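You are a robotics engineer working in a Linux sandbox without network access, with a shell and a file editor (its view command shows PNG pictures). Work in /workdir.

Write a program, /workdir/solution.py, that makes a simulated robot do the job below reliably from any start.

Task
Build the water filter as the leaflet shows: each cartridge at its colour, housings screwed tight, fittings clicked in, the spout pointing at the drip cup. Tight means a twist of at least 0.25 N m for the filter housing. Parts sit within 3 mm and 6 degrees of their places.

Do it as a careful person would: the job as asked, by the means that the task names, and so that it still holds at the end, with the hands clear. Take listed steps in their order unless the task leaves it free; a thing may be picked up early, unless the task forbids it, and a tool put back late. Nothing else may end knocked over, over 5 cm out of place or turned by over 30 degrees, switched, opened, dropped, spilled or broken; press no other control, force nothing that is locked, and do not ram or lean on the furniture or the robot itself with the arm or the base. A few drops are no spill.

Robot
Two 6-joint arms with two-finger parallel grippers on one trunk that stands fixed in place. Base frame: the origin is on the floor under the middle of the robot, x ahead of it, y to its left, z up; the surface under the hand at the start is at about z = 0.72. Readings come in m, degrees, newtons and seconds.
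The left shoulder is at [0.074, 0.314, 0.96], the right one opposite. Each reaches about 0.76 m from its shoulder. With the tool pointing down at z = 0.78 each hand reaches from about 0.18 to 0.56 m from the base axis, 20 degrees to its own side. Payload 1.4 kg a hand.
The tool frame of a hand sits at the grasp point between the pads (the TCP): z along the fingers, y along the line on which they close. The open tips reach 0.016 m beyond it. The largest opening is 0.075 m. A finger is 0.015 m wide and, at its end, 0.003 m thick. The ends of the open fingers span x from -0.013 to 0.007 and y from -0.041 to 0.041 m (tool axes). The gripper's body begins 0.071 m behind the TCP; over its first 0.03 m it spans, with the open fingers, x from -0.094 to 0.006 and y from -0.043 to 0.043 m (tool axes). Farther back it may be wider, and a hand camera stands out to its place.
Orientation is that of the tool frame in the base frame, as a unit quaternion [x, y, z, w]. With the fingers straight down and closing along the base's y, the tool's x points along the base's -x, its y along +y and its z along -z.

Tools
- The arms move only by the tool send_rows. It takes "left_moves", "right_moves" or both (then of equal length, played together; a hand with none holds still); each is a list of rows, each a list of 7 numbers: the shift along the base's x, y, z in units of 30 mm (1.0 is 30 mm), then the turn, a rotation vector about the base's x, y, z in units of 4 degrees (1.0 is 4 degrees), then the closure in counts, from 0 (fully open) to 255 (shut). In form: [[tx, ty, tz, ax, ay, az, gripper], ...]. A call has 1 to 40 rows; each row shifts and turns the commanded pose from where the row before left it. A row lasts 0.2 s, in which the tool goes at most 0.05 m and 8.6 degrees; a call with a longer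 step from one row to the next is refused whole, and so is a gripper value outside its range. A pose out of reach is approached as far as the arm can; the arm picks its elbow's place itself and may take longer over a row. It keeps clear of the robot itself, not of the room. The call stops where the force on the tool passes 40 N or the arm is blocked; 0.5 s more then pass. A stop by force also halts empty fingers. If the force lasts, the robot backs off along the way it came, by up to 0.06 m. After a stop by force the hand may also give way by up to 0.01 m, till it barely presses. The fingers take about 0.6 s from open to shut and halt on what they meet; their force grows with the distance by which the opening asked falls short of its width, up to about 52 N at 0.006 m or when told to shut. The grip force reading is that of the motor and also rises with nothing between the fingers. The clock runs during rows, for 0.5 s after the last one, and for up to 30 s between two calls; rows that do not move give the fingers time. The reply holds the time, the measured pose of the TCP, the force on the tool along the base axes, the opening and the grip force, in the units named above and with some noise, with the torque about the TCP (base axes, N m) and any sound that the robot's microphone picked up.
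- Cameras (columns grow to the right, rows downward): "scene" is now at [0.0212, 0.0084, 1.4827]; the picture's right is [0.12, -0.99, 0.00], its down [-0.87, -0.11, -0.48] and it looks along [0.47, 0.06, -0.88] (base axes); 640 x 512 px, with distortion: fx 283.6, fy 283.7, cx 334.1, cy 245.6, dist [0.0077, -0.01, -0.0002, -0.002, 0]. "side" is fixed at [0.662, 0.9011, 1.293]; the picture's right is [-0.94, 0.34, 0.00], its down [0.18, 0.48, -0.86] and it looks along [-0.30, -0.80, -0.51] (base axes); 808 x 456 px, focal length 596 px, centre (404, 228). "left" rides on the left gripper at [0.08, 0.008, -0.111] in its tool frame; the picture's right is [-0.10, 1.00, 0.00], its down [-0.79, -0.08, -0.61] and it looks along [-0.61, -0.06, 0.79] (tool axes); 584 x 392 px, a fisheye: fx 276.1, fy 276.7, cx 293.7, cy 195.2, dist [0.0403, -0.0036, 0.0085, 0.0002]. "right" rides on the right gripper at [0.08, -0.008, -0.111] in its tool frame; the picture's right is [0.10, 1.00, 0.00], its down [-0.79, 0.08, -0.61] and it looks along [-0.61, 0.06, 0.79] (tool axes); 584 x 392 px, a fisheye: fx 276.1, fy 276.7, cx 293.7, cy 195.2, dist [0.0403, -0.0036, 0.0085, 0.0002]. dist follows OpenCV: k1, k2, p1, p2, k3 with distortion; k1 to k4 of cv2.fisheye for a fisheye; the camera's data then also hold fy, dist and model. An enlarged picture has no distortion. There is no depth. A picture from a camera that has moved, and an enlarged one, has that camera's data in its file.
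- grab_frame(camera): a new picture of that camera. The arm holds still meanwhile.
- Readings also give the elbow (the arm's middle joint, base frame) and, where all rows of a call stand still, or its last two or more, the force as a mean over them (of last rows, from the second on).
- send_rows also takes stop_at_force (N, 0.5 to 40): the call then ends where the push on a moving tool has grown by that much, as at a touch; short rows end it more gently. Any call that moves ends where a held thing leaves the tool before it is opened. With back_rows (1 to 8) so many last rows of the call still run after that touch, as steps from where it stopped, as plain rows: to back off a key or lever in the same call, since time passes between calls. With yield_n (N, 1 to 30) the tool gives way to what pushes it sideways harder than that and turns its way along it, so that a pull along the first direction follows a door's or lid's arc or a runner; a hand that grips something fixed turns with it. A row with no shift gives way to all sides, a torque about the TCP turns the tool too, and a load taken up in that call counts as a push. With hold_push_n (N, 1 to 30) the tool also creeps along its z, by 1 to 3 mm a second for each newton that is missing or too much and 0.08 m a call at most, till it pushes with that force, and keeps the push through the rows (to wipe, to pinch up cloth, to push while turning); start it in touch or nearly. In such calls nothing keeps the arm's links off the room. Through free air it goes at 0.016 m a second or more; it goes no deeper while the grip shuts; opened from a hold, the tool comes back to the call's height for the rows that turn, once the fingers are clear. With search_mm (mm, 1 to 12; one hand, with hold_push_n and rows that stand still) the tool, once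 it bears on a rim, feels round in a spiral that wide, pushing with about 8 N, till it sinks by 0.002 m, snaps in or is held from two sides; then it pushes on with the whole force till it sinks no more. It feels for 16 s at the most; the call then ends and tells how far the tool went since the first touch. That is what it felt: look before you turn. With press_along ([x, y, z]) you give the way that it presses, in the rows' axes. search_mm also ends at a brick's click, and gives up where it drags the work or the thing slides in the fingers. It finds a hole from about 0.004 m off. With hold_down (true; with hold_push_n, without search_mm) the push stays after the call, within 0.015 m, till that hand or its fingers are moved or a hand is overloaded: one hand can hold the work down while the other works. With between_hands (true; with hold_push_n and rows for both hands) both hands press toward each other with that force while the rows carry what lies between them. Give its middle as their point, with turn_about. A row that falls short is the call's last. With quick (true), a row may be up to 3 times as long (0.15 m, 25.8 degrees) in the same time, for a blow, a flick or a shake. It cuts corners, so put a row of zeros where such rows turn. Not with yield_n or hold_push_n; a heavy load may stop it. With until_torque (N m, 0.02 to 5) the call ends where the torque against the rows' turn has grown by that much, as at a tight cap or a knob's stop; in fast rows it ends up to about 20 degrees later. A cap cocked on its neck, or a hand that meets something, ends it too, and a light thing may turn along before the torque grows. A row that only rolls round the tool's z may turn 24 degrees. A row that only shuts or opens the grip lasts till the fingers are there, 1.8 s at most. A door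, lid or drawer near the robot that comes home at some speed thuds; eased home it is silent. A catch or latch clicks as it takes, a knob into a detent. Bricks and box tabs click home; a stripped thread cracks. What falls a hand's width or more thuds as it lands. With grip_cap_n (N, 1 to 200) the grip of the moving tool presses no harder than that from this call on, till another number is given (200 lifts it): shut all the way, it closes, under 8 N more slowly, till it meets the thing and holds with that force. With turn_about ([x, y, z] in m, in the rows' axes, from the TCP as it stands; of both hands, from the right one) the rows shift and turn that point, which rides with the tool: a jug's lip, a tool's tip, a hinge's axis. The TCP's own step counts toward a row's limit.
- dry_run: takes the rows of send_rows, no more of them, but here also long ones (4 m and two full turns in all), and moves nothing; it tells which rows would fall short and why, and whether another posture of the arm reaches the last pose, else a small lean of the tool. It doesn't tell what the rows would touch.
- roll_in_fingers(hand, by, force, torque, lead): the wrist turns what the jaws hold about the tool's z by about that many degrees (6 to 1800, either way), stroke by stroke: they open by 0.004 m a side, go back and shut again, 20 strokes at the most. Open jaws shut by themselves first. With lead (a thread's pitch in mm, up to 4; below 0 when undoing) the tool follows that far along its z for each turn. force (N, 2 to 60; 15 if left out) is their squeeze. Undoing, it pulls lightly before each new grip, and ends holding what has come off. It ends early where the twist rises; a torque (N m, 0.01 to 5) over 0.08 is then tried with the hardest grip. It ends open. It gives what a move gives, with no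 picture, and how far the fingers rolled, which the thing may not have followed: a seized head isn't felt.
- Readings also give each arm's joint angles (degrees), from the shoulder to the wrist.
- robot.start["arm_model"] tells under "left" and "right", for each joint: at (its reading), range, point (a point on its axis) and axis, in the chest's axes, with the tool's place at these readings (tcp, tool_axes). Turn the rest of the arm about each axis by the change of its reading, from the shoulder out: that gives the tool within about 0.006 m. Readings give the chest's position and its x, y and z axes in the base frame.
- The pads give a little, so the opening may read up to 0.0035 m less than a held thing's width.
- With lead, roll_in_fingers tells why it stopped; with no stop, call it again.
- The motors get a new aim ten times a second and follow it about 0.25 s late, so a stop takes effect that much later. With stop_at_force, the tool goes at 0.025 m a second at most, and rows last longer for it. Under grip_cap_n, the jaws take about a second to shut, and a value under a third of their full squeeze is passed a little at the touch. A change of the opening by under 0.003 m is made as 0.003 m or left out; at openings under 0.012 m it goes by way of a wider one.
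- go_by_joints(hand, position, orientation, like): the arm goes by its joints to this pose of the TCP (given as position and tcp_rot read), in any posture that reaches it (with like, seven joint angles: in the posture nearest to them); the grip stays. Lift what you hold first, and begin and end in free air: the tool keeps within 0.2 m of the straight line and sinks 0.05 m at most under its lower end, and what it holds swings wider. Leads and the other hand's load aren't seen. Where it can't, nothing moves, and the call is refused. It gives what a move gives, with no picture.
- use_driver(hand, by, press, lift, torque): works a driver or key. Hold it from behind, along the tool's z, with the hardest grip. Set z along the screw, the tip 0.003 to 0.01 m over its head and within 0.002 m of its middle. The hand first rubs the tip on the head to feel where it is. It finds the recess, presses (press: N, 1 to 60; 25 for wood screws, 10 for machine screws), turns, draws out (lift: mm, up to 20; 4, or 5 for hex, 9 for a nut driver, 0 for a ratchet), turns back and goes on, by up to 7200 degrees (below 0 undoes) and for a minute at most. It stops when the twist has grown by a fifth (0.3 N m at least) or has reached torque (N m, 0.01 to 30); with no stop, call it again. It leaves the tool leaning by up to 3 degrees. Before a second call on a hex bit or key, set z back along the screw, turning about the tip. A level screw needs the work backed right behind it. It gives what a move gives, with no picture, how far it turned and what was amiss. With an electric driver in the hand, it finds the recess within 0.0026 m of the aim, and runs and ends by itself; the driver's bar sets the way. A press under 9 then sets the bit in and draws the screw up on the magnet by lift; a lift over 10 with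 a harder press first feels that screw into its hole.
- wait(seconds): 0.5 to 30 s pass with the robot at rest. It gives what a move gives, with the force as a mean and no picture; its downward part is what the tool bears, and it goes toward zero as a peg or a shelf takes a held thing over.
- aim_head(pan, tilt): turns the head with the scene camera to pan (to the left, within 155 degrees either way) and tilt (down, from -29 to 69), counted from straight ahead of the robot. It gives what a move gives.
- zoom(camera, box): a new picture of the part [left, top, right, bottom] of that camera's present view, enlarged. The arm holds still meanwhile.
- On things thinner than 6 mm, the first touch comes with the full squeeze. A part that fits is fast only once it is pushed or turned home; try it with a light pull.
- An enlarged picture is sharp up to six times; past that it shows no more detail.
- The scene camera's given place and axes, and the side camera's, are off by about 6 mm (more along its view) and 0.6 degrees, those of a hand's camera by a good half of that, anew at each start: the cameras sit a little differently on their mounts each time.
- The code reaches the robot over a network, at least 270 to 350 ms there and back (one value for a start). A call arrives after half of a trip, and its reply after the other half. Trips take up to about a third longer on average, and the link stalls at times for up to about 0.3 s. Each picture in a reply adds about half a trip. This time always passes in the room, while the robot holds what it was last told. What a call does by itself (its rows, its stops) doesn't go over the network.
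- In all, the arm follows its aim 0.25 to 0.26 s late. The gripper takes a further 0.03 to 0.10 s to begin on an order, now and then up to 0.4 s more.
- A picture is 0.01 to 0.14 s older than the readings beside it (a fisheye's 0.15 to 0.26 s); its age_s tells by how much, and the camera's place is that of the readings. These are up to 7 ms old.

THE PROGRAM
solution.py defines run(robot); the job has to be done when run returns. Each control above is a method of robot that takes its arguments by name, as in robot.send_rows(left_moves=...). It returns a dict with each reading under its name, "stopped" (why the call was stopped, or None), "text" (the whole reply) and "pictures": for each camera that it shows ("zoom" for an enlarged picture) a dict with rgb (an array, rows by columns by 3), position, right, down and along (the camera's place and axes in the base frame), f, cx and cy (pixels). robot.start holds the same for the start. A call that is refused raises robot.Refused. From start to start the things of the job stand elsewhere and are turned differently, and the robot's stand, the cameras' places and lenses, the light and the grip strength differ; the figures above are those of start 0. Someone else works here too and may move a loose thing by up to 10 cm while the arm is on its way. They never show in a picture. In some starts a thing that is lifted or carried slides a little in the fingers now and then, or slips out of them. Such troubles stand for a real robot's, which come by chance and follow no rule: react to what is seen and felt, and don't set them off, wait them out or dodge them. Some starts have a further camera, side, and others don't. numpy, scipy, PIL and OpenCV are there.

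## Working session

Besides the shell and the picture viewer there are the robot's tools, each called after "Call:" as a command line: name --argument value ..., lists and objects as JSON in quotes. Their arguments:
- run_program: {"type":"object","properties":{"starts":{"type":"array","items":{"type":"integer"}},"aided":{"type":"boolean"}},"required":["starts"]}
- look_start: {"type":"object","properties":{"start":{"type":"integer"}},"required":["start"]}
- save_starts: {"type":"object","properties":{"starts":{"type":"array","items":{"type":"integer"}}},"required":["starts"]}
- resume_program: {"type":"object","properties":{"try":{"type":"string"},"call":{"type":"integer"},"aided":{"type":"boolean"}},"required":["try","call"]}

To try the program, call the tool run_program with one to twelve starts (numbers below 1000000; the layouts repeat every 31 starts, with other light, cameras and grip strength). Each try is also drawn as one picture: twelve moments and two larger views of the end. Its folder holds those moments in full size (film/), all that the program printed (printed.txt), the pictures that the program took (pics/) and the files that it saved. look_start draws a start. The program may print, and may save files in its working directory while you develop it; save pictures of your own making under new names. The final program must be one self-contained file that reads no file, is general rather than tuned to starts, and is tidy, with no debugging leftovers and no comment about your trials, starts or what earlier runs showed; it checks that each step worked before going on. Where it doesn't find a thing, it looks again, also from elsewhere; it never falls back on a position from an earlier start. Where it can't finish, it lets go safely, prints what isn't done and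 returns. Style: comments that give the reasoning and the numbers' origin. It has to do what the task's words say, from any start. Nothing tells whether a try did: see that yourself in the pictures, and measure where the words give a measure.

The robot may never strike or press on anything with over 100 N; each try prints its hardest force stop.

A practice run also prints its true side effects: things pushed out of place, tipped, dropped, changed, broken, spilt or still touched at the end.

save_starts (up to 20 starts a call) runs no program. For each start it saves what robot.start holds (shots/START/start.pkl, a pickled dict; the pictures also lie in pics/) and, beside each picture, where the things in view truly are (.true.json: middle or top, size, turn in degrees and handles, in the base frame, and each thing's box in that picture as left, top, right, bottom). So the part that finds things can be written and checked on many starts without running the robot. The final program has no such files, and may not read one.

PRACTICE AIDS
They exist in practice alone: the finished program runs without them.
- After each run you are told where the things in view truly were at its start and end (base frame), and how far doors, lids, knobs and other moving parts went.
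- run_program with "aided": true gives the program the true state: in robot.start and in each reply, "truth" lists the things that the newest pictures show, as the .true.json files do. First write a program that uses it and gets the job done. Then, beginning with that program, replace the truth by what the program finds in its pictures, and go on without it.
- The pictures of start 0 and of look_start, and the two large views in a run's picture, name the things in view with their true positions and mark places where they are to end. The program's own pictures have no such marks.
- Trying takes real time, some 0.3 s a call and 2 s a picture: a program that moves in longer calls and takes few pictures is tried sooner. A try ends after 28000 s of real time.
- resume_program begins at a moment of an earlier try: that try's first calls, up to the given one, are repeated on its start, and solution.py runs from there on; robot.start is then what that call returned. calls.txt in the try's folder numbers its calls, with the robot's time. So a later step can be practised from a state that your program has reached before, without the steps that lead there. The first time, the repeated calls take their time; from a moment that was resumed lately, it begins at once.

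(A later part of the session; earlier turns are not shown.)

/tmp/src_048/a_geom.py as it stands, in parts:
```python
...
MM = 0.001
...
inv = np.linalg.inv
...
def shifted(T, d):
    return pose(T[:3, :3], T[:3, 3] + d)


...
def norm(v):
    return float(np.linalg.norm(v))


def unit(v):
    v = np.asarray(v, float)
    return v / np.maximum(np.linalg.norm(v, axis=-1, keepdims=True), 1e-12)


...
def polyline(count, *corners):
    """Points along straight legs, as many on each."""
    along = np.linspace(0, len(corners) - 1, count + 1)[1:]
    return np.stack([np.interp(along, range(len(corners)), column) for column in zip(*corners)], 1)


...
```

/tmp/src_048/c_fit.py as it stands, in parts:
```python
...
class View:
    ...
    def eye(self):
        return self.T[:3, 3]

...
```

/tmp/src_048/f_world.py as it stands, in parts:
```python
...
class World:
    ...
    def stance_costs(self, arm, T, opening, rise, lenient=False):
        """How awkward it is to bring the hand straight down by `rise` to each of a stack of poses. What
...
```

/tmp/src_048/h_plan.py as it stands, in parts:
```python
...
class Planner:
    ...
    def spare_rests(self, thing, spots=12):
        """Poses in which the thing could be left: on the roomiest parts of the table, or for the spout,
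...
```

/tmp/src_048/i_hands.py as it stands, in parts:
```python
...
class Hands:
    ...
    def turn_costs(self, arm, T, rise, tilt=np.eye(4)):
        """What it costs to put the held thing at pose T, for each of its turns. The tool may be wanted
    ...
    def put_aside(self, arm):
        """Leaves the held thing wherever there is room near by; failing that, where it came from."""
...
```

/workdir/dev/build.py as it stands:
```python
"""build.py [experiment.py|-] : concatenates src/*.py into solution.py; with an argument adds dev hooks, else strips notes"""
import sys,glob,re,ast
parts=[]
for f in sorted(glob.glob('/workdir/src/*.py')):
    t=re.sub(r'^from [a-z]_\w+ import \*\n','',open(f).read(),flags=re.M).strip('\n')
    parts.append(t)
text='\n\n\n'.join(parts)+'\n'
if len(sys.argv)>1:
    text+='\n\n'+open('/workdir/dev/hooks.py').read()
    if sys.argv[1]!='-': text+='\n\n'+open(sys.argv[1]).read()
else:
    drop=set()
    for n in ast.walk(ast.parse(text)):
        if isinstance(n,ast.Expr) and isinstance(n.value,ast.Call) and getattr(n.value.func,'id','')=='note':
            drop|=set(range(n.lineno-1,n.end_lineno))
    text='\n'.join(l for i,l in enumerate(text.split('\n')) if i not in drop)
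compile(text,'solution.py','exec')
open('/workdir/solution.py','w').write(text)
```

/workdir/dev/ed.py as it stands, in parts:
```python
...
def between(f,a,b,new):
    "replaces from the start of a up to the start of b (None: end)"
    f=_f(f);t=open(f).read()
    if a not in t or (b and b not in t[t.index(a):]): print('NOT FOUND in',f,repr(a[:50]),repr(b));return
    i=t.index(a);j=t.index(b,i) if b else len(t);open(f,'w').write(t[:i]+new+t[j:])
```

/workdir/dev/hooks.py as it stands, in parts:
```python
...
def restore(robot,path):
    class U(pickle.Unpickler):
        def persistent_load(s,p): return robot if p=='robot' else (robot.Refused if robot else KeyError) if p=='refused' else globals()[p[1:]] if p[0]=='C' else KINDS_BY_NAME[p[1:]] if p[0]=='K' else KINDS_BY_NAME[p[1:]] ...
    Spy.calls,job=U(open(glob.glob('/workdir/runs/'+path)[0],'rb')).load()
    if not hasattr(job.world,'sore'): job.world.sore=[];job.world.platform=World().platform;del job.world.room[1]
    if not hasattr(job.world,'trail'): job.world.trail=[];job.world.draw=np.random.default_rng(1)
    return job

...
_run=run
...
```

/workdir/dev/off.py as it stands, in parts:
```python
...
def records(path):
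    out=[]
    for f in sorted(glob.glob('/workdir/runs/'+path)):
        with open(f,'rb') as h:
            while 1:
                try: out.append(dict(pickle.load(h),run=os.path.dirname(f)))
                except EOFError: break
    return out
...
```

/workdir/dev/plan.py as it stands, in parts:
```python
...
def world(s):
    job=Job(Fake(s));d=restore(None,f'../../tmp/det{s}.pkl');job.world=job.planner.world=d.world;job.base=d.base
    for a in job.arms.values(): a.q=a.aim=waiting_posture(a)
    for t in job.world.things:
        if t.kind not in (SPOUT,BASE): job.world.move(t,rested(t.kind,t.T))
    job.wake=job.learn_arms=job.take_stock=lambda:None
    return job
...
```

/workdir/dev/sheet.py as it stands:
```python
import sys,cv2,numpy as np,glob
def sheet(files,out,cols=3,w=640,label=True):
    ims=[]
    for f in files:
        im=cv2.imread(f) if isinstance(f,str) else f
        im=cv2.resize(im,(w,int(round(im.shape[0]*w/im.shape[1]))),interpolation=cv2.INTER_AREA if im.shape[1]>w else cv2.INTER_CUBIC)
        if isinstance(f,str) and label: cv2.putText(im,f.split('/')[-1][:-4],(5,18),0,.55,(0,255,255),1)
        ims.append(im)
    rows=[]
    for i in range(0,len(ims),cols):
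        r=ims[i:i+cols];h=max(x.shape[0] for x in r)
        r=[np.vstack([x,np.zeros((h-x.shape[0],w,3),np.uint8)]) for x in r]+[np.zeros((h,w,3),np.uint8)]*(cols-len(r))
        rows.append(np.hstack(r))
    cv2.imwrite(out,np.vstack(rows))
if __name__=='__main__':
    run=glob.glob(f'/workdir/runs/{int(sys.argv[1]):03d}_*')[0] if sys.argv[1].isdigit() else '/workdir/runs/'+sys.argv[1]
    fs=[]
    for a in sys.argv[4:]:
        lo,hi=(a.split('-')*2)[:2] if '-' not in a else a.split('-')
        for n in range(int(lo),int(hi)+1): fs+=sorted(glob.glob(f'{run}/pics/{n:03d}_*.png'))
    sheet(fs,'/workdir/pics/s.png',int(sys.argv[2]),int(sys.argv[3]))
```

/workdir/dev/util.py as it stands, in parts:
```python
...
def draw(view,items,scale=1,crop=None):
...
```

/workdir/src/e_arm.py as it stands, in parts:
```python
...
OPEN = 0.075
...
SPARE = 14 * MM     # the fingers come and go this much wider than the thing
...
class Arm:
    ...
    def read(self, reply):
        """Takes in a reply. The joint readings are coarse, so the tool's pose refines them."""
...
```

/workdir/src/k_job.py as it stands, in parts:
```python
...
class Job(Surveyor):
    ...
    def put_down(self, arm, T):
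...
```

View /workdir/pics/s.png

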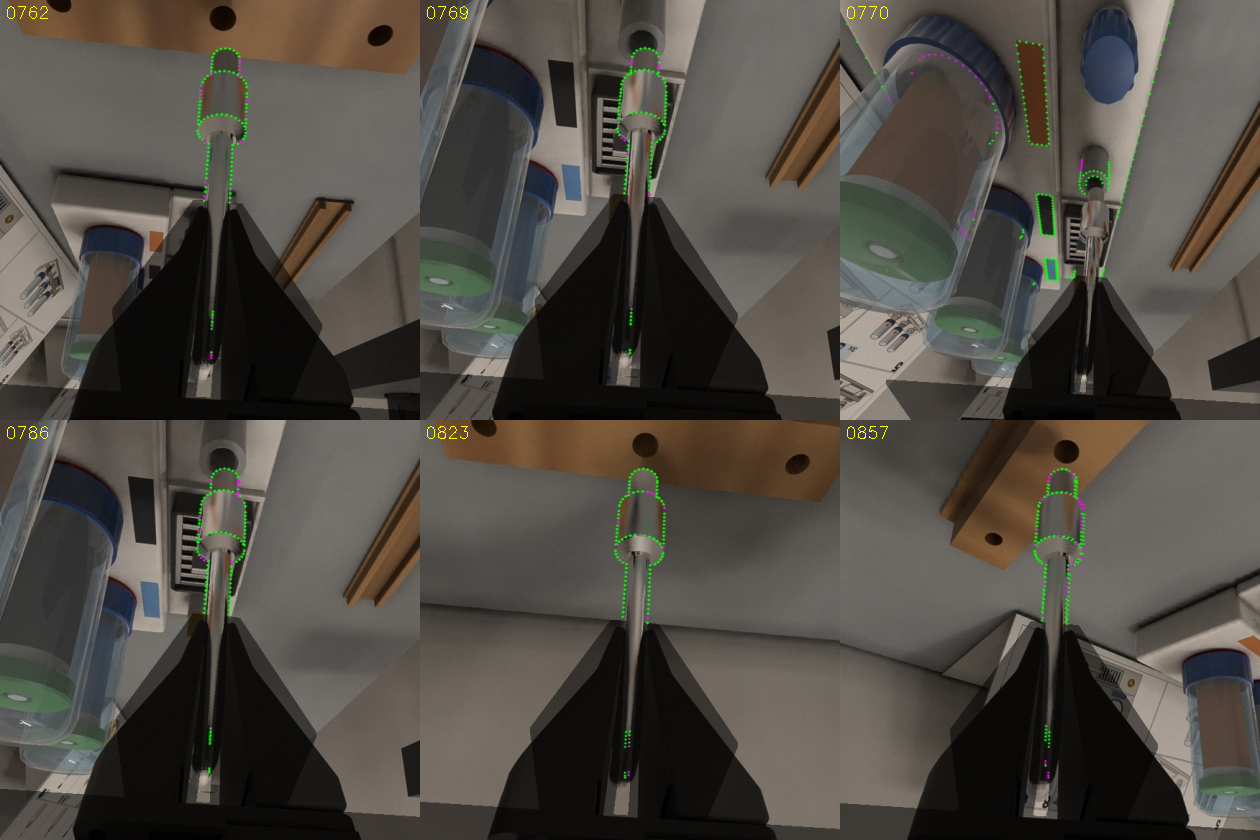

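```bash
cd /workdir && cat > dev/x46.py <<'E'
from off import *
import itertools
np.set_printoptions(precision=1,suppress=True,linewidth=150)
n=0
for run in sorted(glob.glob('/workdir/runs/04[678]_start*')):
    rs=[r for r in records(os.path.basename(run)+'/fits.pkl') if r['who']=='see_held' and r['kind']=='spout']
    for call,g in itertools.groupby(rs,key=lambda r:r['call']):
        g=list(g)
        if len(g)!=2: print(run[-12:],call,'n',len(g));continue
        f,s=g;n+=1
        if f['sup']-s['sup']>0.045:
            ray=unit(f['T0'][:3,3]-f['viewT'][:3,3]);d=(f['T']-f['T0'])[:3,3]/MM;e=(s['T']-s['T0'])[:3,3]/MM
            print(run[-12:],call,'%.2f %.2f'%(f['sup'],s['sup']),d,'along %.1f across %.1f'%(d@ray,norm(d-ray*(d@ray))),'steady',e)
print(n)
E
cd dev && python3 x46.py
```

```text
046_start105 824 n 1
046_start105 837 n 1
046_start105 840 1.02 0.87 [-0.1  1.8 -1.8] along 2.5 across 0.5 steady [ 0.2  1.2 -1.2]
046_start105 854 0.98 0.87 [-0.2 -0.5 -0.6] along -0.1 across 0.7 steady [-0.1 -0.8  0. ]
046_start105 861 0.94 0.86 [ 0.3  1.1 -0.5] along 1.2 across 0.4 steady [ 0.2  0.8 -0.3]
046_start105 882 n 1
046_start105 896 0.91 0.86 [-0.9  0.2  0.5] along -1.0 across 0.3 steady [-0. -0.  0.]
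046_start105 910 n 1
046_start105 922 0.90 0.84 [ 0.2  2.  -0.9] along 2.2 across 0.4 steady [ 0.1 -0.1  0.2]
/046_start27 734 n 1
/046_start28 776 n 1
/046_start28 785 1.02 0.94 [ 0.1 -2.9  3.4] along -4.4 across 0.3 steady [ 0.1 -0.9  0.9]
/046_start30 765 n 1
/046_start51 747 n 1
/046_start51 749 0.99 0.91 [ 0.2 -2.3  2.6] along -3.4 across 0.2 steady [ 0.1 -0.3  0.3]
/046_start56 792 n 1
/046_start56 798 0.99 0.90 [ 0.1 -1.6  2.2] along -2.7 across 0.1 steady [ 0.  -0.3  0.4]
/046_start57 699 n 1
/046_start71 789 n 1
/046_start71 790 n 1
/046_start71 826 n 1
/046_start71 829 0.93 0.81 [ 2.6 -0.5 -3.4] along 4.3 across 0.3 steady [-0.2 -0.1  0.3]
/046_start71 862 n 1
/046_start71 895 n 1
/046_start71 908 0.64 0.56 [13.5 -8.9  2.8] along 12.5 across 10.7 steady [ 1.2 -0.6 -1.3]
/046_start71 911 0.73 0.68 [ 22.4 -16.2   2.6] along 20.0 across 19.3 steady [-1.1  0.9 -0.4]
/046_start71 915 0.66 0.59 [ 21.9 -13.8   5.7] along 17.6 across 19.9 steady [0.1 0.3 0. ]
/046_start71 919 0.66 0.48 [  8.4  -7.8 -12.7] along 17.1 across 1.0 steady [ 4.4 -3.4  1.6]
/046_start71 920 n 1
/046_start71 929 0.73 0.63 [29.  9. 16.] along 8.8 across 33.2 steady [-4.9 -0.7 -1.7]
/046_start71 931 0.75 0.66 [17.5  7.4 11.3] along 7.6 across 20.7 steady [0.8 0.6 2.5]
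/046_start71 938 0.79 0.72 [-5.3 -2.1 -1.5] along -0.2 across 5.9 steady [-0.1  0.1  0.1]
/046_start78 782 n 1
/046_start78 792 n 1
/046_start78 806 n 1
/046_start79 809 n 1
/046_start79 812 1.01 0.93 [ 0.1 -2.5  2.9] along -3.8 across 0.2 steady [-0.2  0.2 -0.3]
047_start102 720 0.89 0.83 [ 0.6  1.2 -1.6] along 2.0 across 0.6 steady [ 0.5  0.2 -0.1]
047_start109 738 0.89 0.80 [-0.9 -0.3 -0.7] along 0.3 across 1.1 steady [-0.8 -0.3  0.1]
047_start109 748 0.79 0.65 [11.6  7.5 -6.7] along 14.9 across 3.5 steady [ 4.4  3.4 -1.7]
047_start116 772 0.96 0.90 [ 0.6 -2.4  3.6] along -4.3 across 0.4 steady [ 0.2 -0.2  0.3]
/047_start31 735 0.94 0.89 [ 0.1 -4.3  4.8] along -6.4 across 0.2 steady [-0.4 -0.3  0.2]
/047_start33 750 1.04 0.99 [0.3 1.1 0.4] along 0.5 across 1.1 steady [0.3 1.3 0.1]
/047_start33 763 1.00 0.89 [-0.4 -3.3  3.7] along -5.0 across 0.3 steady [-0.2 -0.8  0.7]
/047_start35 742 1.02 0.92 [ 1.3 -0.2  0.5] along -0.5 across 1.3 steady [ 1.3  0.6 -0.4]
/047_start35 750 0.99 0.88 [ 0.2 -1.8  2.3] along -2.9 across 0.3 steady [0.1 0.1 0.1]
/047_start37 751 1.01 0.87 [ 0.7  0.9 -2.5] along 2.4 across 1.3 steady [ 0.6 -0.2 -1.3]
/047_start44 855 1.02 0.96 [ 0.4 -0.3  1. ] along -1.1 across 0.5 steady [ 0.2  0.4 -0. ]
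/047_start44 858 0.95 0.84 [ 0.3 -1.6  2.3] along -2.8 across 0.1 steady [-0.1 -0.2  0.1]
/047_start60 808 1.02 0.95 [ 0.3 -3.1  3.5] along -4.7 across 0.3 steady [-0.  -0.4  0.6]
048_start104 723 0.87 0.80 [ 0.1  2.6 -3.3] along 4.1 across 0.8 steady [ 0.4  1.  -0.1]
048_start104 725 1.00 0.91 [ 0.6 -3.9  7.6] along -8.6 across 0.6 steady [-0.1  0.1  0.1]
048_start110 802 0.99 0.90 [ 0.2 -3.6  3.8] along -5.2 across 0.3 steady [-0.1 -0.4  0.5]
/048_start34 707 0.93 0.83 [ 1.1 -0.4  0.3] along -0.7 across 1.0 steady [ 0.8  0.3 -0.8]
/048_start34 712 0.95 0.90 [ 0.7 -2.4  3.4] along -4.2 across 0.4 steady [ 0.2 -0.3  0.3]
/048_start36 814 0.86 0.80 [ 0.3 -2.1  2.3] along -3.1 across 0.1 steady [ 0.2 -0.3  0.2]
/048_start36 820 0.90 0.84 [-0.1 -3.4  3.6] along -5.0 across 0.3 steady [ 0.  -0.6  0.5]
/048_start46 764 0.94 0.87 [-0.  -3.4  3.9] along -5.2 across 0.3 steady [ 0.  -0.7  0.6]
/048_start46 783 1.01 0.91 [-0.1 -3.2  3.2] along -4.5 across 0.1 steady [ 0.  -0.5  0.3]
/048_start46 799 0.94 0.89 [ 0.9  0.  -1.2] along 1.5 across 0.1 steady [ 0.1 -0.  -0.2]
/048_start46 865 0.85 0.79 [ 0.9  0.2 -1. ] along 1.3 across 0.3 steady [ 0.  -0.1 -0. ]
/048_start46 887 1.11 1.04 [ 0.1  1.7 -0.8] along 1.9 across 0.3 steady [ 0.1  0.4 -0.2]
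/048_start46 892 1.15 1.08 [ 0.1 -0.5 -0.3] along -0.4 across 0.4 steady [ 0.1  0.2 -0. ]
/048_start49 722 0.93 0.85 [ 0.3 -3.   3.1] along -4.3 across 0.1 steady [ 0.1 -0.7  0.7]
/048_start49 741 1.00 0.95 [ 0.1 -2.4  2.5] along -3.5 across 0.2 steady [-0.  -0.7  0.6]
/048_start52 731 0.99 0.90 [-0.7 -0.2  1.2] along -0.9 across 1.0 steady [-0.8  0.6  0.2]
/048_start52 742 0.88 0.82 [ 0.2 -3.6  4. ] along -5.4 across 0.4 steady [-0.1 -0.7  0.5]
/048_start53 728 0.99 0.92 [ 0.7 -3.   3.7] along -4.8 across 0.3 steady [-0.2 -0.6  0.5]
/048_start70 750 1.00 0.93 [-0.1 -0.8  0.1] along -0.6 across 0.5 steady [-0.1 -0.2 -0.7]
/048_start70 757 0.92 0.84 [ 0.  -1.3  1.8] along -2.1 across 0.3 steady [0.  0.2 0.1]
/048_start81 909 0.94 0.82 [ 0.4 -2.2  2.9] along -3.7 across 0.3 steady [-0.  -0.2  0.2]
198
```

```bash
cd /workdir && for r in runs/04[78]_start*; do b=$(basename $r); c=$(grep -n "CHECKPOINT install spout" $r/notes.txt | head -1 | sed 's/.*#\([0-9]*\).*/\1/'); [ -z "$c" ] && continue; echo "$b $(./n $b $c 9999 'land|down' | grep -E ' at |seated' | sed 's/#[0-9]* //; s/ at / /' | awk '{ if ($1=="seated") printf " SEAT %s %s %s %s", $3,$5,$6,$7; else printf " %s %s %s", $2,$3,$4}' | cut -c1-230)"; done
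```

```text
047_start102  SEAT nipple 62 [-3.3 -0.1 [-0.8 0.6 7.1] [-0.5 0.5 7.1] SEAT 0.7 [-1.4 -0.1 -0.3] SEAT 0.87 [0.3 0.3 -0.1]
047_start109  SEAT nipple 82 [0.4 0.4 [-0.9 0 5.8] [-0.6 0.2 5.7] SEAT 0.88 [0.9 0 -1.8]
047_start116  SEAT 0.9 [-1.4 0.4 -7.8] [0.1 -0.1 8.4] [-0.6 -0.5 9.3] SEAT 1.07 [1.5 0.1 0.2]
047_start136  SEAT nipple 56 [-0.9 0.2 [-2.3 2.7 16.1] [-0.6 3.1 15.9] [-0.1 -0.3 11.6] [-0.2 -0.2 11.4] SEAT 0.78 [-3.6 0.4 -4] SEAT 0.85 [0.4 0.3 -1.9]
047_start31  SEAT 0.96 [0.1 0.1 -0.7] [3.6 -4.7 17.3] [1.9 -1.9 17.3] [-0.1 1.5 9.5] [-0.3 1.4 9.5] SEAT 1.09 [-1 -0.1 1.7]
047_start33  SEAT 0.97 [0.5 0 -4.5] [0.6 -0.5 9.2] [-2.8 -0.4 12.9] [-1 0.3 6.6] [-1.4 0.2 6.9] SEAT 1.0 [-2 0 -16.8]
047_start35  SEAT 0.93 [0.6 -0.9 -3.5] [-1.1 0.2 7.4] [-1.7 0.2 8.1] SEAT 1.03 [-1.1 0 1.9]
047_start37  SEAT 0.81 [2.4 -1 -0.7] [1.7 -4 13.9] [3.4 -1.5 14.2] [1.8 0.4 10.1] [1.5 0.6 10.3] SEAT 1.02 [0.1 0.1 -0.2]
047_start38  SEAT 0.83 [0.8 -0.4 -5.3] [1.4 0.6 10.8] [1.1 0.5 11] SEAT 1.0 [1 0.2 -0.4]
047_start44  SEAT 0.96 [-0.8 0.9 -3.7] [0.1 0.8 7.6] [-0.4 0.5 8.2] SEAT 1.04 [0.5 0 0.2]
047_start60  SEAT 0.93 [2 -1.1 -0.7] [-0.2 0.5 8.8] [-0.4 0.4 9.1] SEAT 0.92 [-0.6 0 -2.2]
048_start104  SEAT 0.91 [1.9 -1.2 -4.6] [-0.9 -0.1 7] [-0.9 -0.2 6.9] [-0.5 -0.7 4.2] SEAT 1.1 [0 -0.1 0.5]
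048_start110  SEAT 0.88 [-1.1 2.5 1.1] [-2 -1.1 5.5] [-2.3 -1.1 5.9] [-1.1 -0.3 5.9] [-1.4 -0.3 6.2] [-1.4 -0.7 4.8] SEAT 1.03 [1 0.2 -1.1]
048_start32  SEAT 0.78 [0.2 0.3 0.5] [0.5 0.8 8.2] [0 0.7 8.6] [-0.1 1 1.1] SEAT 1.02 [-0.8 0.1 1.4]
048_start34  SEAT 0.88 [1.6 -0.7 -1.4] [0.2 0.5 7.2] [-0.7 0.1 8.3] [-0.5 -0.5 2.3] SEAT 1.05 [1.1 -0.1 0.1]
048_start36  SEAT 0.8 [-0.1 -1.2 -0.1] [0.6 0.5 7.4] [0 0.5 7.9] [-0.1 0.1 0.7] SEAT 0.86 [0.5 0.1 0.3]
048_start46  SEAT 0.94 [-1.2 0.6 -3.5] [5 -4.2 20.1] [4.2 -2.5 19.9] [4.9 -4.6 19.2] [3.8 -2.8 19.4] [6 -3.7 20.7] [5.2 -2.5 20.3] [7.3 1.2 19.5] [8.8 1 19.4] [7.3 0.6 18.5] [7.7 0.8 18.7] [8 0.9 18.1] [8.5 0.8 18.2] [0.3 2.8 17.8] [0.1 2.6 1
048_start49  SEAT 0.9 [2 -1.5 0.3] [3.1 -3.8 19.8] [3.8 -2.8 19.7] [2.2 -2.8 19.5] [0.2 0.1 7.8] [-0.5 0.1 8.4] [-0.5 0.1 2.8] SEAT 0.95 [1.4 0.3 -1.1]
048_start52  SEAT 0.94 [-0.3 -1.9 -11.5] [0 0.3 7.7] [-3.6 0.4 11.7] [-2.1 0.3 7] [-2.1 0.3 7] [-2.2 0.2 5.7] SEAT 0.98 [1 -0.1 0.7]
048_start53  SEAT 0.94 [0.4 -2.1 -1] [-1.9 0.3 6.3] [-2 0.3 6.2] [-2 0.1 3.9] SEAT 0.87 [0.5 0.1 -0.8]
048_start70  SEAT 0.96 [0.3 -0.2 -5.1] [-0.3 0.2 6.6] [-0.9 0.1 7.1] [-1.6 0 3.4] SEAT 1.1 [-0.9 -0.2 1.5]
048_start81  SEAT nipple 55 [-1.1 -0.5 [-0.9 0.1 7.2] [-0.7 -0.1 6.9] [-1.5 -0.3 3.7] SEAT 1.04 [0.6 0.1 0.5]
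```

```bash
cd /workdir && ./n 048_start52 238 262 | cut -c1-130; echo; ./n 048_start49 648 672 | cut -c1-120; echo;  ./n 048_start110 712 748 | cut -c1-120
```

```text
#239 base 1.00 n 94 [-0.3 -0.2 0.5 -0.2 0.1 0.1]
#239 seated sediment cartridge 0.92 132 [-1.5 3.7 -0.2] [0.2 -0.2] 0.0
#241 base 0.92 n 202 [0.4 0.1 0.5 0.1 0.2 0.1]
#241 seated sediment cartridge 0.89 156 [-0.1 1 0.5] [0.1 -0.6] 0.0
#241 CHECKPOINT install spacer disc -88 cpu 124
#241 target True [0.5 0.1 0.9] 8 13
#241 PLAN spacer disc 1.08 right 6 34
#245 loose 0.84 n 91 [1.1 0.5 -0.3 -0.1 0.7 0] 0.96 []
#246 land [-0.8 1.3 -2.9]
#247 REPLY stopped in row 7 (right hand): the force on the tool passed its limit at 40 N 
#248 TROUBLE advance stopped in row 7 (right hand): the force on the tool passed its limit at 40 N 
#249 target True [0.5 0 0.9] 7 13
#249 PLAN spacer disc 0.78 right 5 28
#252 loose 0.99 n 93 [1.2 -0.3 -0.2 0.1 0.1 0] 0.96 []
#253 land [0.3 0.1 1.1]
#254 down [0 0 0.4]
#255 grip 44.4 18.1 [0.1 0.1 0.3 0 -0.1 -0.1]
#257 held 0.92 n 73 [0.2 -0.5 -0.8 0.3 0.2 0]
#260 held 0.89 n 74 [0.2 0.1 -0.1 -0.1 0.2 0]
#261 base 0.88 n 273 [0.3 -0.6 -0.4 -0.1 -0.2 -0.1]
#261 under 0.82 n 151 [1 0.8 -0.3 0.2 -0.3 0]
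#262 land [0 -1.2 1]

#651 base 0.82 n 65 [0.5 -1.4 -0.1 -0.1 0.2 -0.3]
#651 seated inlet nipple 1.0 54 [0 0 0.2] [-1 1.7] 0.02
#651 CHECKPOINT install knob 112 cpu 151
#651 stops knob 192 5.23 193 -9999
#651 target True [0.4 -0.1 0.8] 7 12
#651 PLAN knob 3.73 right 12 2
#656 loose 0.91 n 91 [-0.4 0.7 -3 0.4 0.3 1.1] 0.97 [0.7]
#657 land [0.6 1.5 0.5]
#658 down [2.4 -0.3 4.1]
#659 down [2 0.1 4.6]
#660 down [5.9 0.2 8.1]
#660 TROUBLE advance something is in the way
#666 stops knob 192 6.31 100 193
#666 target False [0.3 -0.4 0.7] 6 12
#666 PLAN knob 1.5 right 3 19
#669 loose 0.77 n 91 [-1.3 -1.6 0.9 0.5 0.3 0.4] 1.0 [0.7]
#670 land [1.5 -0.8 1.1]
#671 down [0.8 0.3 2.3]
#672 down [-1.1 1.1 -1.1]

#712 REPLY stopped in row 9 (right hand): the arm was blocked
#713 push 20 [-0.5 -1.1 0] True stopped in row 9 (right hand): the arm was blocked
#717 base 0.98 n 44 [-0.1 0.5 -0.1 0.1 -0.2 -0.3]
#717 seated inlet nipple 0.98 54 [1.5 -0.4 0.1] [-1.1 0.1] 0.0
#717 CHECKPOINT install knob 112 cpu 159
#717 stops knob 192 9.16 186 193
#717 target False [0.3 -0.2 0.7] 4 11
#717 PLAN knob 4.63 right 2 0
#722 loose 0.92 n 92 [-0.7 0.7 0.9 -0.2 0.1 -0.8] 0.83 [0.5]
#723 land [-3.1 -0.7 -4.1]
#724 land [2.3 -0.1 2.5]
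#725 land [0.2 -1.6 0.4]
#726 down [3.8 0.5 13.3]
#726 TROUBLE advance something is in the way
#732 stops knob 192 8.14 36 193
#732 target False [0.3 -0.3 0.7] 6 11
#732 PLAN knob 3.61 right 3 0
#736 loose 0.84 n 82 [-3.8 0.1 0.8 -1.5 0.4 0.6] 0.94 [0.7]
#736 TROUBLE advance seen from close by, that grip has no room
#736 stops knob 192 9.21 147 193
#736 target False [0.3 -0.3 0.7] 5 11
#736 PLAN knob 4.58 right 2 0
#739 loose 0.91 n 91 [-0.1 -0.9 0.9 -0.3 0.1 -0.1] 0.83 [0.5]
#739 TROUBLE advance seen from close by, that grip has no room
#739 stops knob 192 10.05 172 193
#739 target False [0.3 -0.2 0.7] 4 11
#739 PLAN knob 5.3 right 16 18
#743 loose 0.80 n 103 [0.6 1.9 1.9 0.2 -0.1 0] 0.81 [0.6]
#744 land [0.1 -0.5 -1.4]
#745 down [4.2 -0.1 6.7]
#746 down [3 -0.3 3.7]
#747 down [1.3 0.7 0]
#748 grip 26.6 41.3 [1.6 0.6 3.4 0.1 -0.5 0]
```

```bash
cd /workdir && python3 dev/mv.py 048_start52 245 249; grep -n "#247\|#248" runs/048_start52/notes.txt | cut -c1-600; cat src/e_arm.py | sed -n 150,338p
```

```text
246 r shake 10 [ 415. -391.  753.] lag [ 1.6 -1.6  4.8] 0.6 dq [-0.2 -0.9  0.   0.3  0.1 -0.2] F [-0.  0. -1.] q [-12.  27.  49. -24.  -5.   4.] op 59 
248 r shake 13 [ 415. -392.  730.] lag [ 2.2 -0.8  4. ] 1.3 dq [ 0.1 -0.6  0.6 -1.3 -0.3  0.3] F [-1.  0.  1.] q [-13.  33.  49. -28.  -5.   3.] op 59  the force on the to
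249 r shake 13 [ 415. -392.  765.] lag [ 1.8 -0.7  2.2] 0.5 dq [-0.1 -0.3 -0.  -0.2  0.1 -0.1] F [-2.  0. -1.] q [-13.  24.  49. -19.  -5.   3.] op 59 
256:#247 519s REPLY stopped in row 7 (right hand): the force on the tool passed its limit at 40 N (the readings are from after the stop); the commanded pose is now the measured one [[0.06, -0.04, 0.0]] {"right joints allow a turn about the tool's z of": [120.0, -120.0], 'stops so far': '1, the hardest at 40 N'}
257:#248 520s TROUBLE advance stopped in row 7 (right hand): the force on the tool passed its limit at 40 N (the readings are from after the stop); the commanded pose is now the measured one
        for _ in range(12):
            ends = cv2.fisheye.distortPoints(np.array([[middle - [half, 0], middle + [half, 0]]]), K, dist)[0]
            left, right = np.clip(ends[:, 0], [0, 40], [self.frame[0] - 40, self.frame[0]])
            row = np.clip(ends[:, 1].mean(), 10, self.frame[1] - 10)
            got = cv2.fisheye.undistortPoints(np.array([[[left, row], [right, row]]]), K, dist)[0]
            if got[:, 1].mean() - (got[1, 0] - got[0, 0]) / 2 < low[1] + 0.02:
                break
            half *= 1.1
        return [float(v) for v in (left, row - 10, right, row + 10)]

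    def shoot(self, points):
        """An enlarged picture that takes in the points."""
        picture = self.robot.zoom(camera=self.hand, box=self.window(points))["pictures"]["zoom"]
        q = backward(self.hand, camera_pose(picture) @ inv(self.nominal_mount))
        view = View(picture, self.tcp_at(q, self.side) @ self.mount)
        view.q, view.side = q, self.side
        finger = FINGER * MM + Y * self.opening / 2
        for corners in (finger, finger * [1, -1, 1], SLIDE * MM):
            pixels = view.project(apply(view.T @ inv(self.mount), corners))
            cv2.fillConvexPoly(view.free, cv2.convexHull(pixels.astype(np.int32)), 0)
        view.free = cv2.erode(view.free, np.ones((7, 7), np.uint8))
        return view

    def find_fingers(self):
        """Where the camera sits on the hand, from a picture of the open fingers."""
        view = self.shoot(apply(self.tcp, [[0, -.065, -.03], [0, .065, -.03], [0, 0, .025]]))
        view.free[:] = 1
        tcp = view.T @ inv(self.nominal_mount)
        M = about(tcp[:3, 3], view.eye)
        found = fit(view, finger_shape(self.opening), tcp, M @ spread(3.5 * MM, 0.4 * DEG) @ M.T)
        if found.support > 0.75:
            self.mount = inv(found.T) @ view.T
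        return found.support > 0.75

    # ---- motion

    def agree(self):
        """Rows are steps from the pose last commanded, which is not reported, and is unknown at the start
        and after a stop of either arm. A move by joints to where the arm stands makes it known."""
        self.aim, T = self.q, forward(self.hand, self.q)
        with suppress(self.robot.Refused):
            self.read(self.robot.go_by_joints(hand=self.hand, position=T[:3, 3].tolist(), like=list(self.angles),
                                              orientation=Rotation.from_matrix(T[:3, :3]).as_quat().tolist()))

    def send(self, aims, **options):
        """Sends the motors through a list of aims. Returns why it stopped early, if it did."""
        if not np.all(np.isfinite(aims)):
            raise Trouble("the pose is out of reach")
        path = [self.aim]
        for aim in np.clip(aims, LOW - DEG, HIGH + DEG):
            step = difference(forward(self.hand, aim), forward(self.hand, path[-1]))
            parts = int(max(norm(step[:3]) / 0.048, norm(step[3:]) / (8.2 * DEG))) + 1
            path += list(np.linspace(path[-1], aim, parts + 1)[1:])
        for first in range(0, len(path) - 1, 40):
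            part = np.array(path[first:first + 41])
            T = forward(self.hand, part)
            rows = [[*(difference(b, a) / ROW).tolist(), self.closure] for a, b in zip(T, T[1:])]
            reply = self.robot.send_rows(**{self.hand + "_moves": rows}, **options)
            self.read(reply)
            self.aim = part[-1]
            if self.held and "left the tool" in str(reply["stopped"]):
                self.drop()
            if reply["stopped"] or "out of reach" in reply["text"]:
                self.agree()
                return reply["stopped"] or "the pose is out of reach"
        return None

    def paced(self, corners, speed):
        """Aims along a joint path that starts and ends gently, at most `speed` (m/s) fast."""
        corners = np.array([self.aim] + list(corners))
        fine = np.concatenate([np.linspace(a, b, 12, endpoint=False) for a, b in zip(corners, corners[1:])]
                              + [corners[-1:]])
        T = forward(self.hand, fine)
        shift = np.linalg.norm(np.diff(T[:, :3, 3], axis=0), axis=1)
        turn = Rotation.from_matrix(T[1:, :3, :3] @ T[:-1, :3, :3].transpose(0, 2, 1)).magnitude()
        # A row lasts 0.2 s and may go 0.05 m and 8.6 degrees.
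        rows = np.r_[0, np.cumsum(np.maximum(shift / (0.2 * speed), turn / min(7 * DEG, speed * 0.75)) + 1e-9)]
        steps = np.ones(int(np.ceil(rows[-1])) + (2 if rows[-1] > 2 else 0))
        if len(steps) > 4:
            steps[[0, 1, -2, -1]] = 0.33, 0.67, 0.67, 0.33
        marks = np.cumsum(steps) / steps.sum() * rows[-1]
        return np.stack([np.interp(marks, rows, fine[:, j]) for j in range(6)], 1)

    def dead_band(self, q):
        return DEAD_BAND + DEAD_BAND_PER_NM * np.abs(weight_torques(self.hand, q))

    def lead_for(self, q, wrench, point=None):
        """The lead with which the joints exert a force and a torque at a point (the TCP if none)."""
        point = forward(self.hand, q)[:3, 3] if point is None else point
        return jacobian(self.hand, q, point).T @ wrench / STIFFNESS

    def bias_rows(self, q):
        return np.column_stack([np.eye(6), self.lead_for(q, -DOWN)])

    def follow(self, corners, speed=0.18, **options):
        """Goes through joint angles, each aim led by the friction that its joint has to overcome."""
        aims, before = [], self.q
        lead = self.aim - self.q - self.bias_rows(before) @ self.bias
        for q in corners:
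            way = q - before
            lead = lead + (np.sign(way) * self.dead_band(q) - lead) * np.clip(np.abs(way) / (0.15 * DEG), 0, 1)
            aims += [p + lead + self.bias_rows(p) @ self.bias for p in ([q] if aims else [before, q])]
            before = q
        return self.send(self.paced(aims, speed), **options)

    def shake(self, path, **options):
        """Goes through poses, one a row, while the aims swing across the dead band and then die away.

        Friction would stop the tool up to 8 mm short; shaken, it lands within 1 mm, and a part that
        is held slips into its hole from about 2 mm off."""
        joints = [self.exact_joints_for(T) for T in path]
        sizes = [2.5] * len(joints) + [2, 1.6, 1.3, 1, 0.5, 0]
        joints += joints[-1:] * 6
        swing = self.dead_band(self.q) * QUIET
        stopped = self.send([q + self.bias_rows(q) @ self.bias + swing * size * (-1) ** (len(sizes) - k)
                             for k, (q, size) in enumerate(zip(joints, sizes))], **options)
        self.side = np.zeros(6)
        return stopped

    def ease_to(self, T, pace=4 * MM):
        """A shaken move along a straight line, by `pace` a row."""
        start = self.tcp
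        d = difference(T, start)
        n = int(np.clip(max(norm(d[:3]) / pace, norm(d[3:]) / (2 * DEG)), 2, 30))
        return self.shake([nudged(start, d * min(k / n, 1)) for k in range(1, n + 3)])

    def land(self, T):
        """Eases to a pose in free air and learns the bias from where that ends (a Kalman step)."""
        stopped = self.ease_to(T)
        H, P = self.bias_rows(self.q), self.bias_cov + np.diag(np.r_[[0.05 * DEG] * 6, 0] ** 2)
        gain = P @ H.T @ inv(H @ P @ H.T + np.eye(6) * (0.12 * DEG) ** 2)
        miss = self.exact_joints_for(T) - self.q
        bias = self.bias + gain @ miss
        if not stopped and np.abs(miss).max() < 2 * DEG and np.abs(bias[:6]).max() < 0.9 * DEG:  # more is a touch
            self.bias, self.bias_cov = bias, P - gain @ H @ P
        return stopped

    def exert(self, wrench, point):
        """Bears on what the hand holds with a force and a torque at a point of the tool frame. The
        joints are shaken, so that friction neither takes it up nor shows in the readings."""
        aim = self.q + self.bias_rows(self.q) @ self.bias
        aim += self.lead_for(self.q, wrench, apply(forward(self.hand, self.q), point))
        swing = self.dead_band(self.q) * QUIET
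        return self.send([aim + size * swing for size in (1.5, -1.5, 1.3, -1.1, 0.9, -0.5, 0, 0, 0)])

    def relax(self):
        return self.send([self.q + self.bias_rows(self.q) @ self.bias] * 2)

    def hold(self, thing):
        """Notes that a thing is in the fingers now, or none."""
        self.held = thing
        self.bias[6], self.bias_cov[6], self.bias_cov[:, 6] = 0, 0, 0
        if thing:
            self.in_hand, self.clicked = inv(self.tcp) @ thing.T, False
            self.bias[6] = thing.kind.weight
            self.bias_cov[6, 6] = (0.1 + 0.5 * thing.kind.weight) ** 2

    def drop(self):
        """Notes that the held thing has gone from the fingers, somewhere below them."""
        self.held.T, self.held.lost = self.tcp @ self.in_hand, True
        self.hold(None)

    def grip(self, width, **options):
        """Asks for an opening and waits for the fingers."""
        self.closure = float(np.clip(255 * (1 - width / OPEN), 0, 255))
        return self.send([self.aim], **options)


def calibrate(arm, sightings, base, base_free):
    """Fits the arm's errors so that all its sightings of the base agree. Returns the base's pose,
    which is fitted along (flat on the table) if it is free."""
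    flat = -np.eye(6)[:, [0, 1, 5]] * base_free
    for _ in range(4):
        total = np.diag(np.r_[ERROR_SIZE, 0.1, 0.1, 0.5] ** -2.0)
        pull = np.r_[(ERROR_MEAN - arm.error) / ERROR_SIZE ** 2, np.zeros(3)]
        for q, side, seen, cov in sightings:
            tcp = arm.tcp_at(q, side)
            miss = difference(tcp @ arm.mount @ seen, base)
            J = np.hstack([arm.error_jacobian(q, side, base[:3, 3]), flat])
            M = about(base[:3, 3], tcp[:3, 3])
            weight = inv(cov + M @ spread(0.4 * MM, 0.1 * DEG) @ M.T)
            total += J.T @ weight @ J
            pull -= J.T @ weight @ miss
        step = np.linalg.solve(total, pull)
        arm.error = arm.error + step[:-3]
        base = nudged(base, -flat @ step[-3:])
    arm.error_cov = inv(total)[:-3, :-3]
    return base
```

```bash
cd /workdir && ./e <<'E'
sub('i','''    def turn_costs(self, arm, T, rise, tilt=np.eye(4)):
        """What it costs to put the held thing at pose T, for each of its turns. The tool may be wanted
        tilted from there."""
        thing, before = arm.held, arm.held.T
        arm.held, thing.T = None, T
        tcp = T @ thing.kind.turns @ inv(arm.in_hand) @ tilt
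        costs = self.world.stance_costs(arm, tcp, min(arm.width + SPARE, OPEN), rise, True)
        arm.held, thing.T = thing, before
        return costs

    def bring(self, arm, T, rise, tilt=np.eye(4)):
        """Carries the held thing to `rise` above pose T. Returns the turn about its z that suits best."""
        costs = self.turn_costs(arm, T, rise, tilt)
''','''    def turn_costs(self, arm, T, rise, tilt=np.eye(4), anyhow=False):
        """What it costs to put the held thing at pose T, for each of its turns. The tool may be wanted
        tilted from there. anyhow: even if the thing seems to be in the way of its own fingers."""
        thing, before, opening = arm.held, arm.held.T, min(arm.width + SPARE, OPEN)
        tcp = T @ thing.kind.turns @ inv(arm.in_hand) @ tilt
        arm.held, thing.T = None, T
        costs = self.world.stance_costs(arm, tcp, opening, rise, True)
        arm.held, thing.T = thing, before
        if anyhow and not np.isfinite(costs).any():
            return 10 + self.world.stance_costs(arm, tcp, opening, rise, True)
        return costs

    def bring(self, arm, T, rise, **options):
        """Carries the held thing to `rise` above pose T. Returns the turn about its z that suits best."""
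        costs = self.turn_costs(arm, T, rise, **options)
''')
sub('i','''    def bring(self, arm, T, rise, **options):
        """Carries the held thing to `rise` above pose T. Returns the turn about its z that suits best."""
        costs = self.turn_costs(arm, T, rise, **options)
''','''    def bring(self, arm, T, rise, tilt=np.eye(4), anyhow=False):
        """Carries the held thing to `rise` above pose T. Returns the turn about its z that suits best."""
        costs = self.turn_costs(arm, T, rise, tilt, anyhow)
''')
sub('i','''        T = T @ self.bring(arm, T, 35 * MM)
''','''        T = T @ self.bring(arm, T, 35 * MM, anyhow=True)
''')
between('i','''    def put_aside(self, arm):''',None,'''    def put_aside(self, arm):
        """Leaves the held thing wherever there is room near by, from a little higher if it has slid up
        between the fingertips; failing that, where it came from."""
        thing = arm.held
        thing.T = arm.tcp @ arm.in_hand
        for up in (0, 4 * MM, 8 * MM):
            rests = [shifted(T, Z * up) for T in self.planner.spare_rests(thing)]
            costs = [self.turn_costs(arm, T, 35 * MM, anyhow=True).min() + 3 * norm(T[:3, 3] - thing.T[:3, 3])
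                     + 4 * self.planner.whim * self.draw.random() for T in rests]
            if np.isfinite(min(costs, default=np.inf)):
                return self.put_down(arm, rests[int(np.argmin(costs))])
        self.put_down(arm, self.source[0])
        thing.holder = self.source[1]
''')
sub('k','''        rim, the soft arm slides off sideways by some millimetres; then the aim is moved back by as much,
        and circles."""''','''        rim, the soft arm slides off sideways by some millimetres; then the aim is moved back by as much,
        and circles. The next attempt lands short of the gate, so that the slide carries it over."""''')
sub('k','''        passed = max(gate - 3.5 * MM - blur, (gate + low) / 2 - blur)
''','''        passed = max(gate - 3.5 * MM - blur, (gate + low) / 2 - blur)
        start = np.zeros(2)
''')
sub('k','''            path = polyline(16, (0, 0, gate + 7 * MM), (0, 0, low))
''','''            path = polyline(16, (*start, gate + 7 * MM), (*start, low))
''')
sub('k','''                    break
                if norm(path[-1, :2] - miss) > 11 * MM:
''','''                    break
                if not radius:
                    start = start - np.clip(0.3 * (miss - start), -1.7 * MM, 1.7 * MM)
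                if norm(path[-1, :2] - miss) > 11 * MM:
''')
E
grep -n "def rested" -A14 src/*.py | cut -d- -f3-; grep -n "def polyline" -A8 src/a_geom.py; python3 dev/build.py - && cat > dev/x45.py <<'E'
from off import *
import time
job=restore(None,'048_start45/ck/0727.pkl')
arm=job.active;thing=arm.held
rests=job.planner.spare_rests(thing);t=time.time()
c=np.array([job.turn_costs(arm,T,35*MM,anyhow=True).min() for T in rests]);print(np.isfinite(c).sum(),len(c),c.min(),time.time()-t)
E
cd dev; python3 x45.py; cat ../exp_ring.py; cat hooks.py | sed -n 1,80p | cut -c1-200 | grep -n "RESUME\|UNTIL"
```

```text
src/g_find.py:96:def rested(kind, T):
    """A pose set square on the table or the rack, unless it is too far from that to be a reading's error."""
    for rest in kind.rests:
        axis, centre = T[:3, 2], apply(T, kind.shape.centre)
        square = unit(axis * [1, 1, 0]) * norm(rest[:2, 2]) + Z * rest[2, 2]
        if axis @ square > np.cos(6 * DEG):
            level = turned(T, swing(axis, square), centre)
            for height in TABLE + rest[2, 3] + np.array([0, RACK_TOP]) * MM:
                if abs(height - level[2, 3]) < 5.5 * MM:
                    return shifted(level, Z * (height - level[2, 3]))
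    return T


def about_centre(shape, T, shift, turn):
    """Covariance of a pose whose shape may have shifted, and turned about its middle."""
91:def polyline(count, *corners):
92-    """Points along straight legs, as many on each."""
93-    along = np.linspace(0, len(corners) - 1, count + 1)[1:]
94-    return np.stack([np.interp(along, range(len(corners)), column) for column in zip(*corners)], 1)
95-
96-
97-def heading(v):
98-    return float(np.arctan2(v[1], v[0]))
99-
39 132 10.483818489919331 0.9460029602050781
CK={26:('040_start26/ck/0124.pkl',0,'right',[-.8,.8,9.4],[13.8,-3.5]),73:('040_start73/ck/0079.pkl',88,'right',[-.9,.6,8.1],[4.5,15.4]),
    21:('040_start21/ck/0079.pkl',88,'right',[-.5,-2,10.9],[-.5,-23.9])}
def run(robot):
    ck,x,hand,off,tilt=CK[START]
    robot=Spy(robot);job=restore(robot,ck);Spy.calls=0
    for a in job.arms.values(): a.read(robot.start);a.hold(None);a.closure=float(np.clip(255*(1-a.opening/OPEN),0,255));a.agree()
    job.order_seats()
    for s in job.seats:
        if s.kind is RING: s.release=17.7*MM
    seat=[s for s in job.steps[0] if abs(s.T[0,3]/MM-x)<1][0]
    ring=min((t for t in job.world.of_kind(RING) if t not in [s.thing for s in job.seats]),key=lambda t:job.planner.effort(t,seat.release_place,seat.rise+5*MM))
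    ring.T=seat.place@pose(rot(np.array([-tilt[1],tilt[0],0])*DEG),np.array(off)*MM);seat.thing=ring;ring.holder=job.base
    job.active=job.arms[hand];job.active.width=4.1*MM
    job.persist(job.advance)
    print(open('notes.txt').read())
73:T0=time.time();LIMIT=75;RESUME=None;UNTIL=None;SAVE_VIEWS=False
80:    if UNTIL and UNTIL in tag: raise SystemExit
```

```bash
cd /workdir && sed -n 73,120p dev/hooks.py | cut -c1-260; sed -n 725,730p runs/048_start45/calls.txt | cut -c1-150
```

```text
T0=time.time();LIMIT=75;RESUME=None;UNTIL=None;SAVE_VIEWS=False
_persist=Job.persist
def _p(self,step,*a):
    tag=step.__name__
    if tag=='advance': x=next(x for st in self.steps for x in st if not x.done);tag='%s %s %d'%('screw' if x.placed else 'install',x.kind.name,x.T[0,3]/MM)
    if tag in self.__dict__.setdefault('_done',set()): return
    checkpoint(self,tag)
    if UNTIL and UNTIL in tag: raise SystemExit
    r=_persist(self,step,*a)
    if ' ' not in tag: self._done.add(tag)
    return r
Job.persist=_p
_survey=Surveyor.survey
def _sv(self,*a,**k):
    V=_survey(self,*a,**k)
    if SAVE_VIEWS: dump('survey_%04d'%Spy.calls,[dict(pack(v),free=np.packbits(v.free)) for v in V])
    return V
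Surveyor.survey=_sv
_run=run
def run(robot):
    global Job
    robot=Spy(robot);J=Job
    if RESUME:
        job=restore(robot,RESUME);Job=lambda r:job
    try: _run(robot)
    except SystemExit: pass
    except Exception:
        note(traceback.format_exc());print(traceback.format_exc()[-400:])
    Job=J
    note('END cpu %.0f'%time.process_time());print('calls',Spy.calls,'troubles',open('notes.txt').read().count('TROUBLE'))
import fcntl,ctypes,gc
def _slot():
    while True:
        for k in range(4):
            f=open('/tmp/slot%d'%k,'w')
            try: fcntl.flock(f,fcntl.LOCK_EX|fcntl.LOCK_NB);return f
            except OSError: f.close()
        import select;select.select([],[],[],1)
_ts=Surveyor.take_stock
def take_stock(self):
    held=[];sv=Surveyor.survey
    def survey(s,*a,**k):
        V=sv(s,*a,**k)
        if not held: held.append(_slot())
        return V
    Surveyor.survey=survey
    try: return _ts(self)
    finally:
725 1736.7 s zoom
726 1738.0 s zoom
727 1739.2 s zoom
728 1740.4 s zoom
729 1741.7 s zoom
730 1742.9 s zoom
```

```bash
cd /workdir && printf "LIMIT=40\nRESUME='048_start45/ck/0727.pkl'\n" > exp_r.py && python3 dev/build.py exp_r.py
```

```text
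(no output)
```

Call:
resume_program --try "048_start45" --call 727

```text
start 45: the program ran to its end; ended at 1740 s after 0 calls; force stops 0; side effects: filter inlet is still touched; picture: runs/049_start45/film.png
truly, at the start (base frame, m): water filter base middle [0.419, 0.07, 0.75], turned -93.0 degrees; seal ring middle [0.263, 0.152, 0.734], turned -89.0 degrees; sediment cartridge middle [0.279, 0.241, 0.777], turned -175.0 degrees; spacer disc middle [0.344, -0.345, 0.725], turned -50.0 degrees; seal ring middle [0.264, 0.064, 0.734], turned -89.0 degrees; carbon cartridge middle [0.341, 0.279, 0.777], turned -73.0 degrees; spacer disc middle [0.529, -0.249, 0.725], turned -142.0 degrees; seal ring middle [0.266, -0.024, 0.734], turned -89.0 degrees; ceramic cartridge middle [0.469, 0.254, 0.777], turned 18.0 degrees; spacer disc middle [0.338, -0.13, 0.725], turned -103.0 degrees; drip cup middle [0.225, -0.121, 0.73], turned -86.0 degrees; drip grid middle [0.225, 0.353, 0.733], turned -77.0 degrees; filter housing middle [0.321, 0.357, 0.785], turned -80.0 degrees; filter housing middle [0.438, 0.385, 0.748], turned 45.0 degrees; filter housing middle [0.652, 0.349, 0.748], turned -154.0 degrees; inlet nipple middle [0.249, -0.228, 0.73], turned 152.0 degrees
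truly, at the end (base frame, m): water filter base middle [0.419, 0.071, 0.75], turned -93.0 degrees; seal ring middle [0.452, 0.158, 0.758], turned 146.0 degrees; sediment cartridge middle [0.452, 0.158, 0.813], turned 114.0 degrees; spacer disc middle [0.448, 0.07, 0.866], turned 59.0 degrees; seal ring middle [0.444, -0.018, 0.758], turned 114.0 degrees; carbon cartridge middle [0.448, 0.069, 0.813], turned -117.0 degrees; spacer disc middle [0.452, 0.158, 0.866], turned -42.0 degrees; seal ring middle [0.448, 0.07, 0.758], turned 179.0 degrees; ceramic cartridge middle [0.444, -0.019, 0.813], turned -86.0 degrees; spacer disc middle [0.444, -0.018, 0.866], turned -70.0 degrees; drip cup middle [0.371, 0.11, 0.744], turned -93.0 degrees; drip grid middle [0.371, 0.109, 0.751], turned 88.0 degrees; filter housing middle [0.448, 0.07, 0.825], turned -149.0 degrees; filter housing middle [0.444, -0.018, 0.825], turned 171.0 degrees; filter housing middle [0.453, 0.158, 0.825], turned 64.0 degrees; inlet nipple middle [0.247, -0.229, 0.771], turned 145.0 degrees
^^^^^^^^
  File "solution.py", line 2769, in _p
    checkpoint(self,tag)
    ~~~~~~~~~~^^^^^^^^^^
  File "solution.py", line 2752, in checkpoint
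    with open('ck/%04d.pkl'%Spy.calls,'wb') as f: _P(f).dump((Spy.calls,job))
                                                  ~~~~~~~~~~^^^^^^^^^^^^^^^^^
_pickle.PicklingError: Can't pickle <class '<run_path>.Job'>: import of module '<run_path>' failed

calls 727 troubles 0
```

```bash
cd /workdir && python3 - <<'E'
p='dev/hooks.py';t=open(p).read()
t=t.replace('''        job=restore(robot,RESUME);Job=lambda r:job
    try: _run(robot)
''','''        job=restore(robot,RESUME);Job.__init__=lambda self,r:self.__dict__.update(job.__dict__)
    try: _run(robot)
''')
open(p,'w').write(t)
E
sed -n '/^def restore/,/^T0/p' dev/hooks.py | cut -c1-220; python3 dev/build.py exp_r.py
```

```text
def restore(robot,path):
    class U(pickle.Unpickler):
        def persistent_load(s,p): return robot if p=='robot' else (robot.Refused if robot else KeyError) if p=='refused' else globals()[p[1:]] if p[0]=='C' else KINDS_BY_NAME[p[1:]] if p[0]=='K' else KINDS_BY_NAME[p[1:]]
    Spy.calls,job=U(open(glob.glob('/workdir/runs/'+path)[0],'rb')).load()
    if not hasattr(job.world,'sore'): job.world.sore=[];job.world.platform=World().platform;del job.world.room[1]
    if not hasattr(job.world,'trail'): job.world.trail=[];job.world.draw=np.random.default_rng(1)
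    return job

at=lambda x,y,z,yaw=0: pose(spin(2,yaw*DEG),np.array([x,y,z])*MM)
T0=time.time();LIMIT=75;RESUME=None;UNTIL=None;SAVE_VIEWS=False
```

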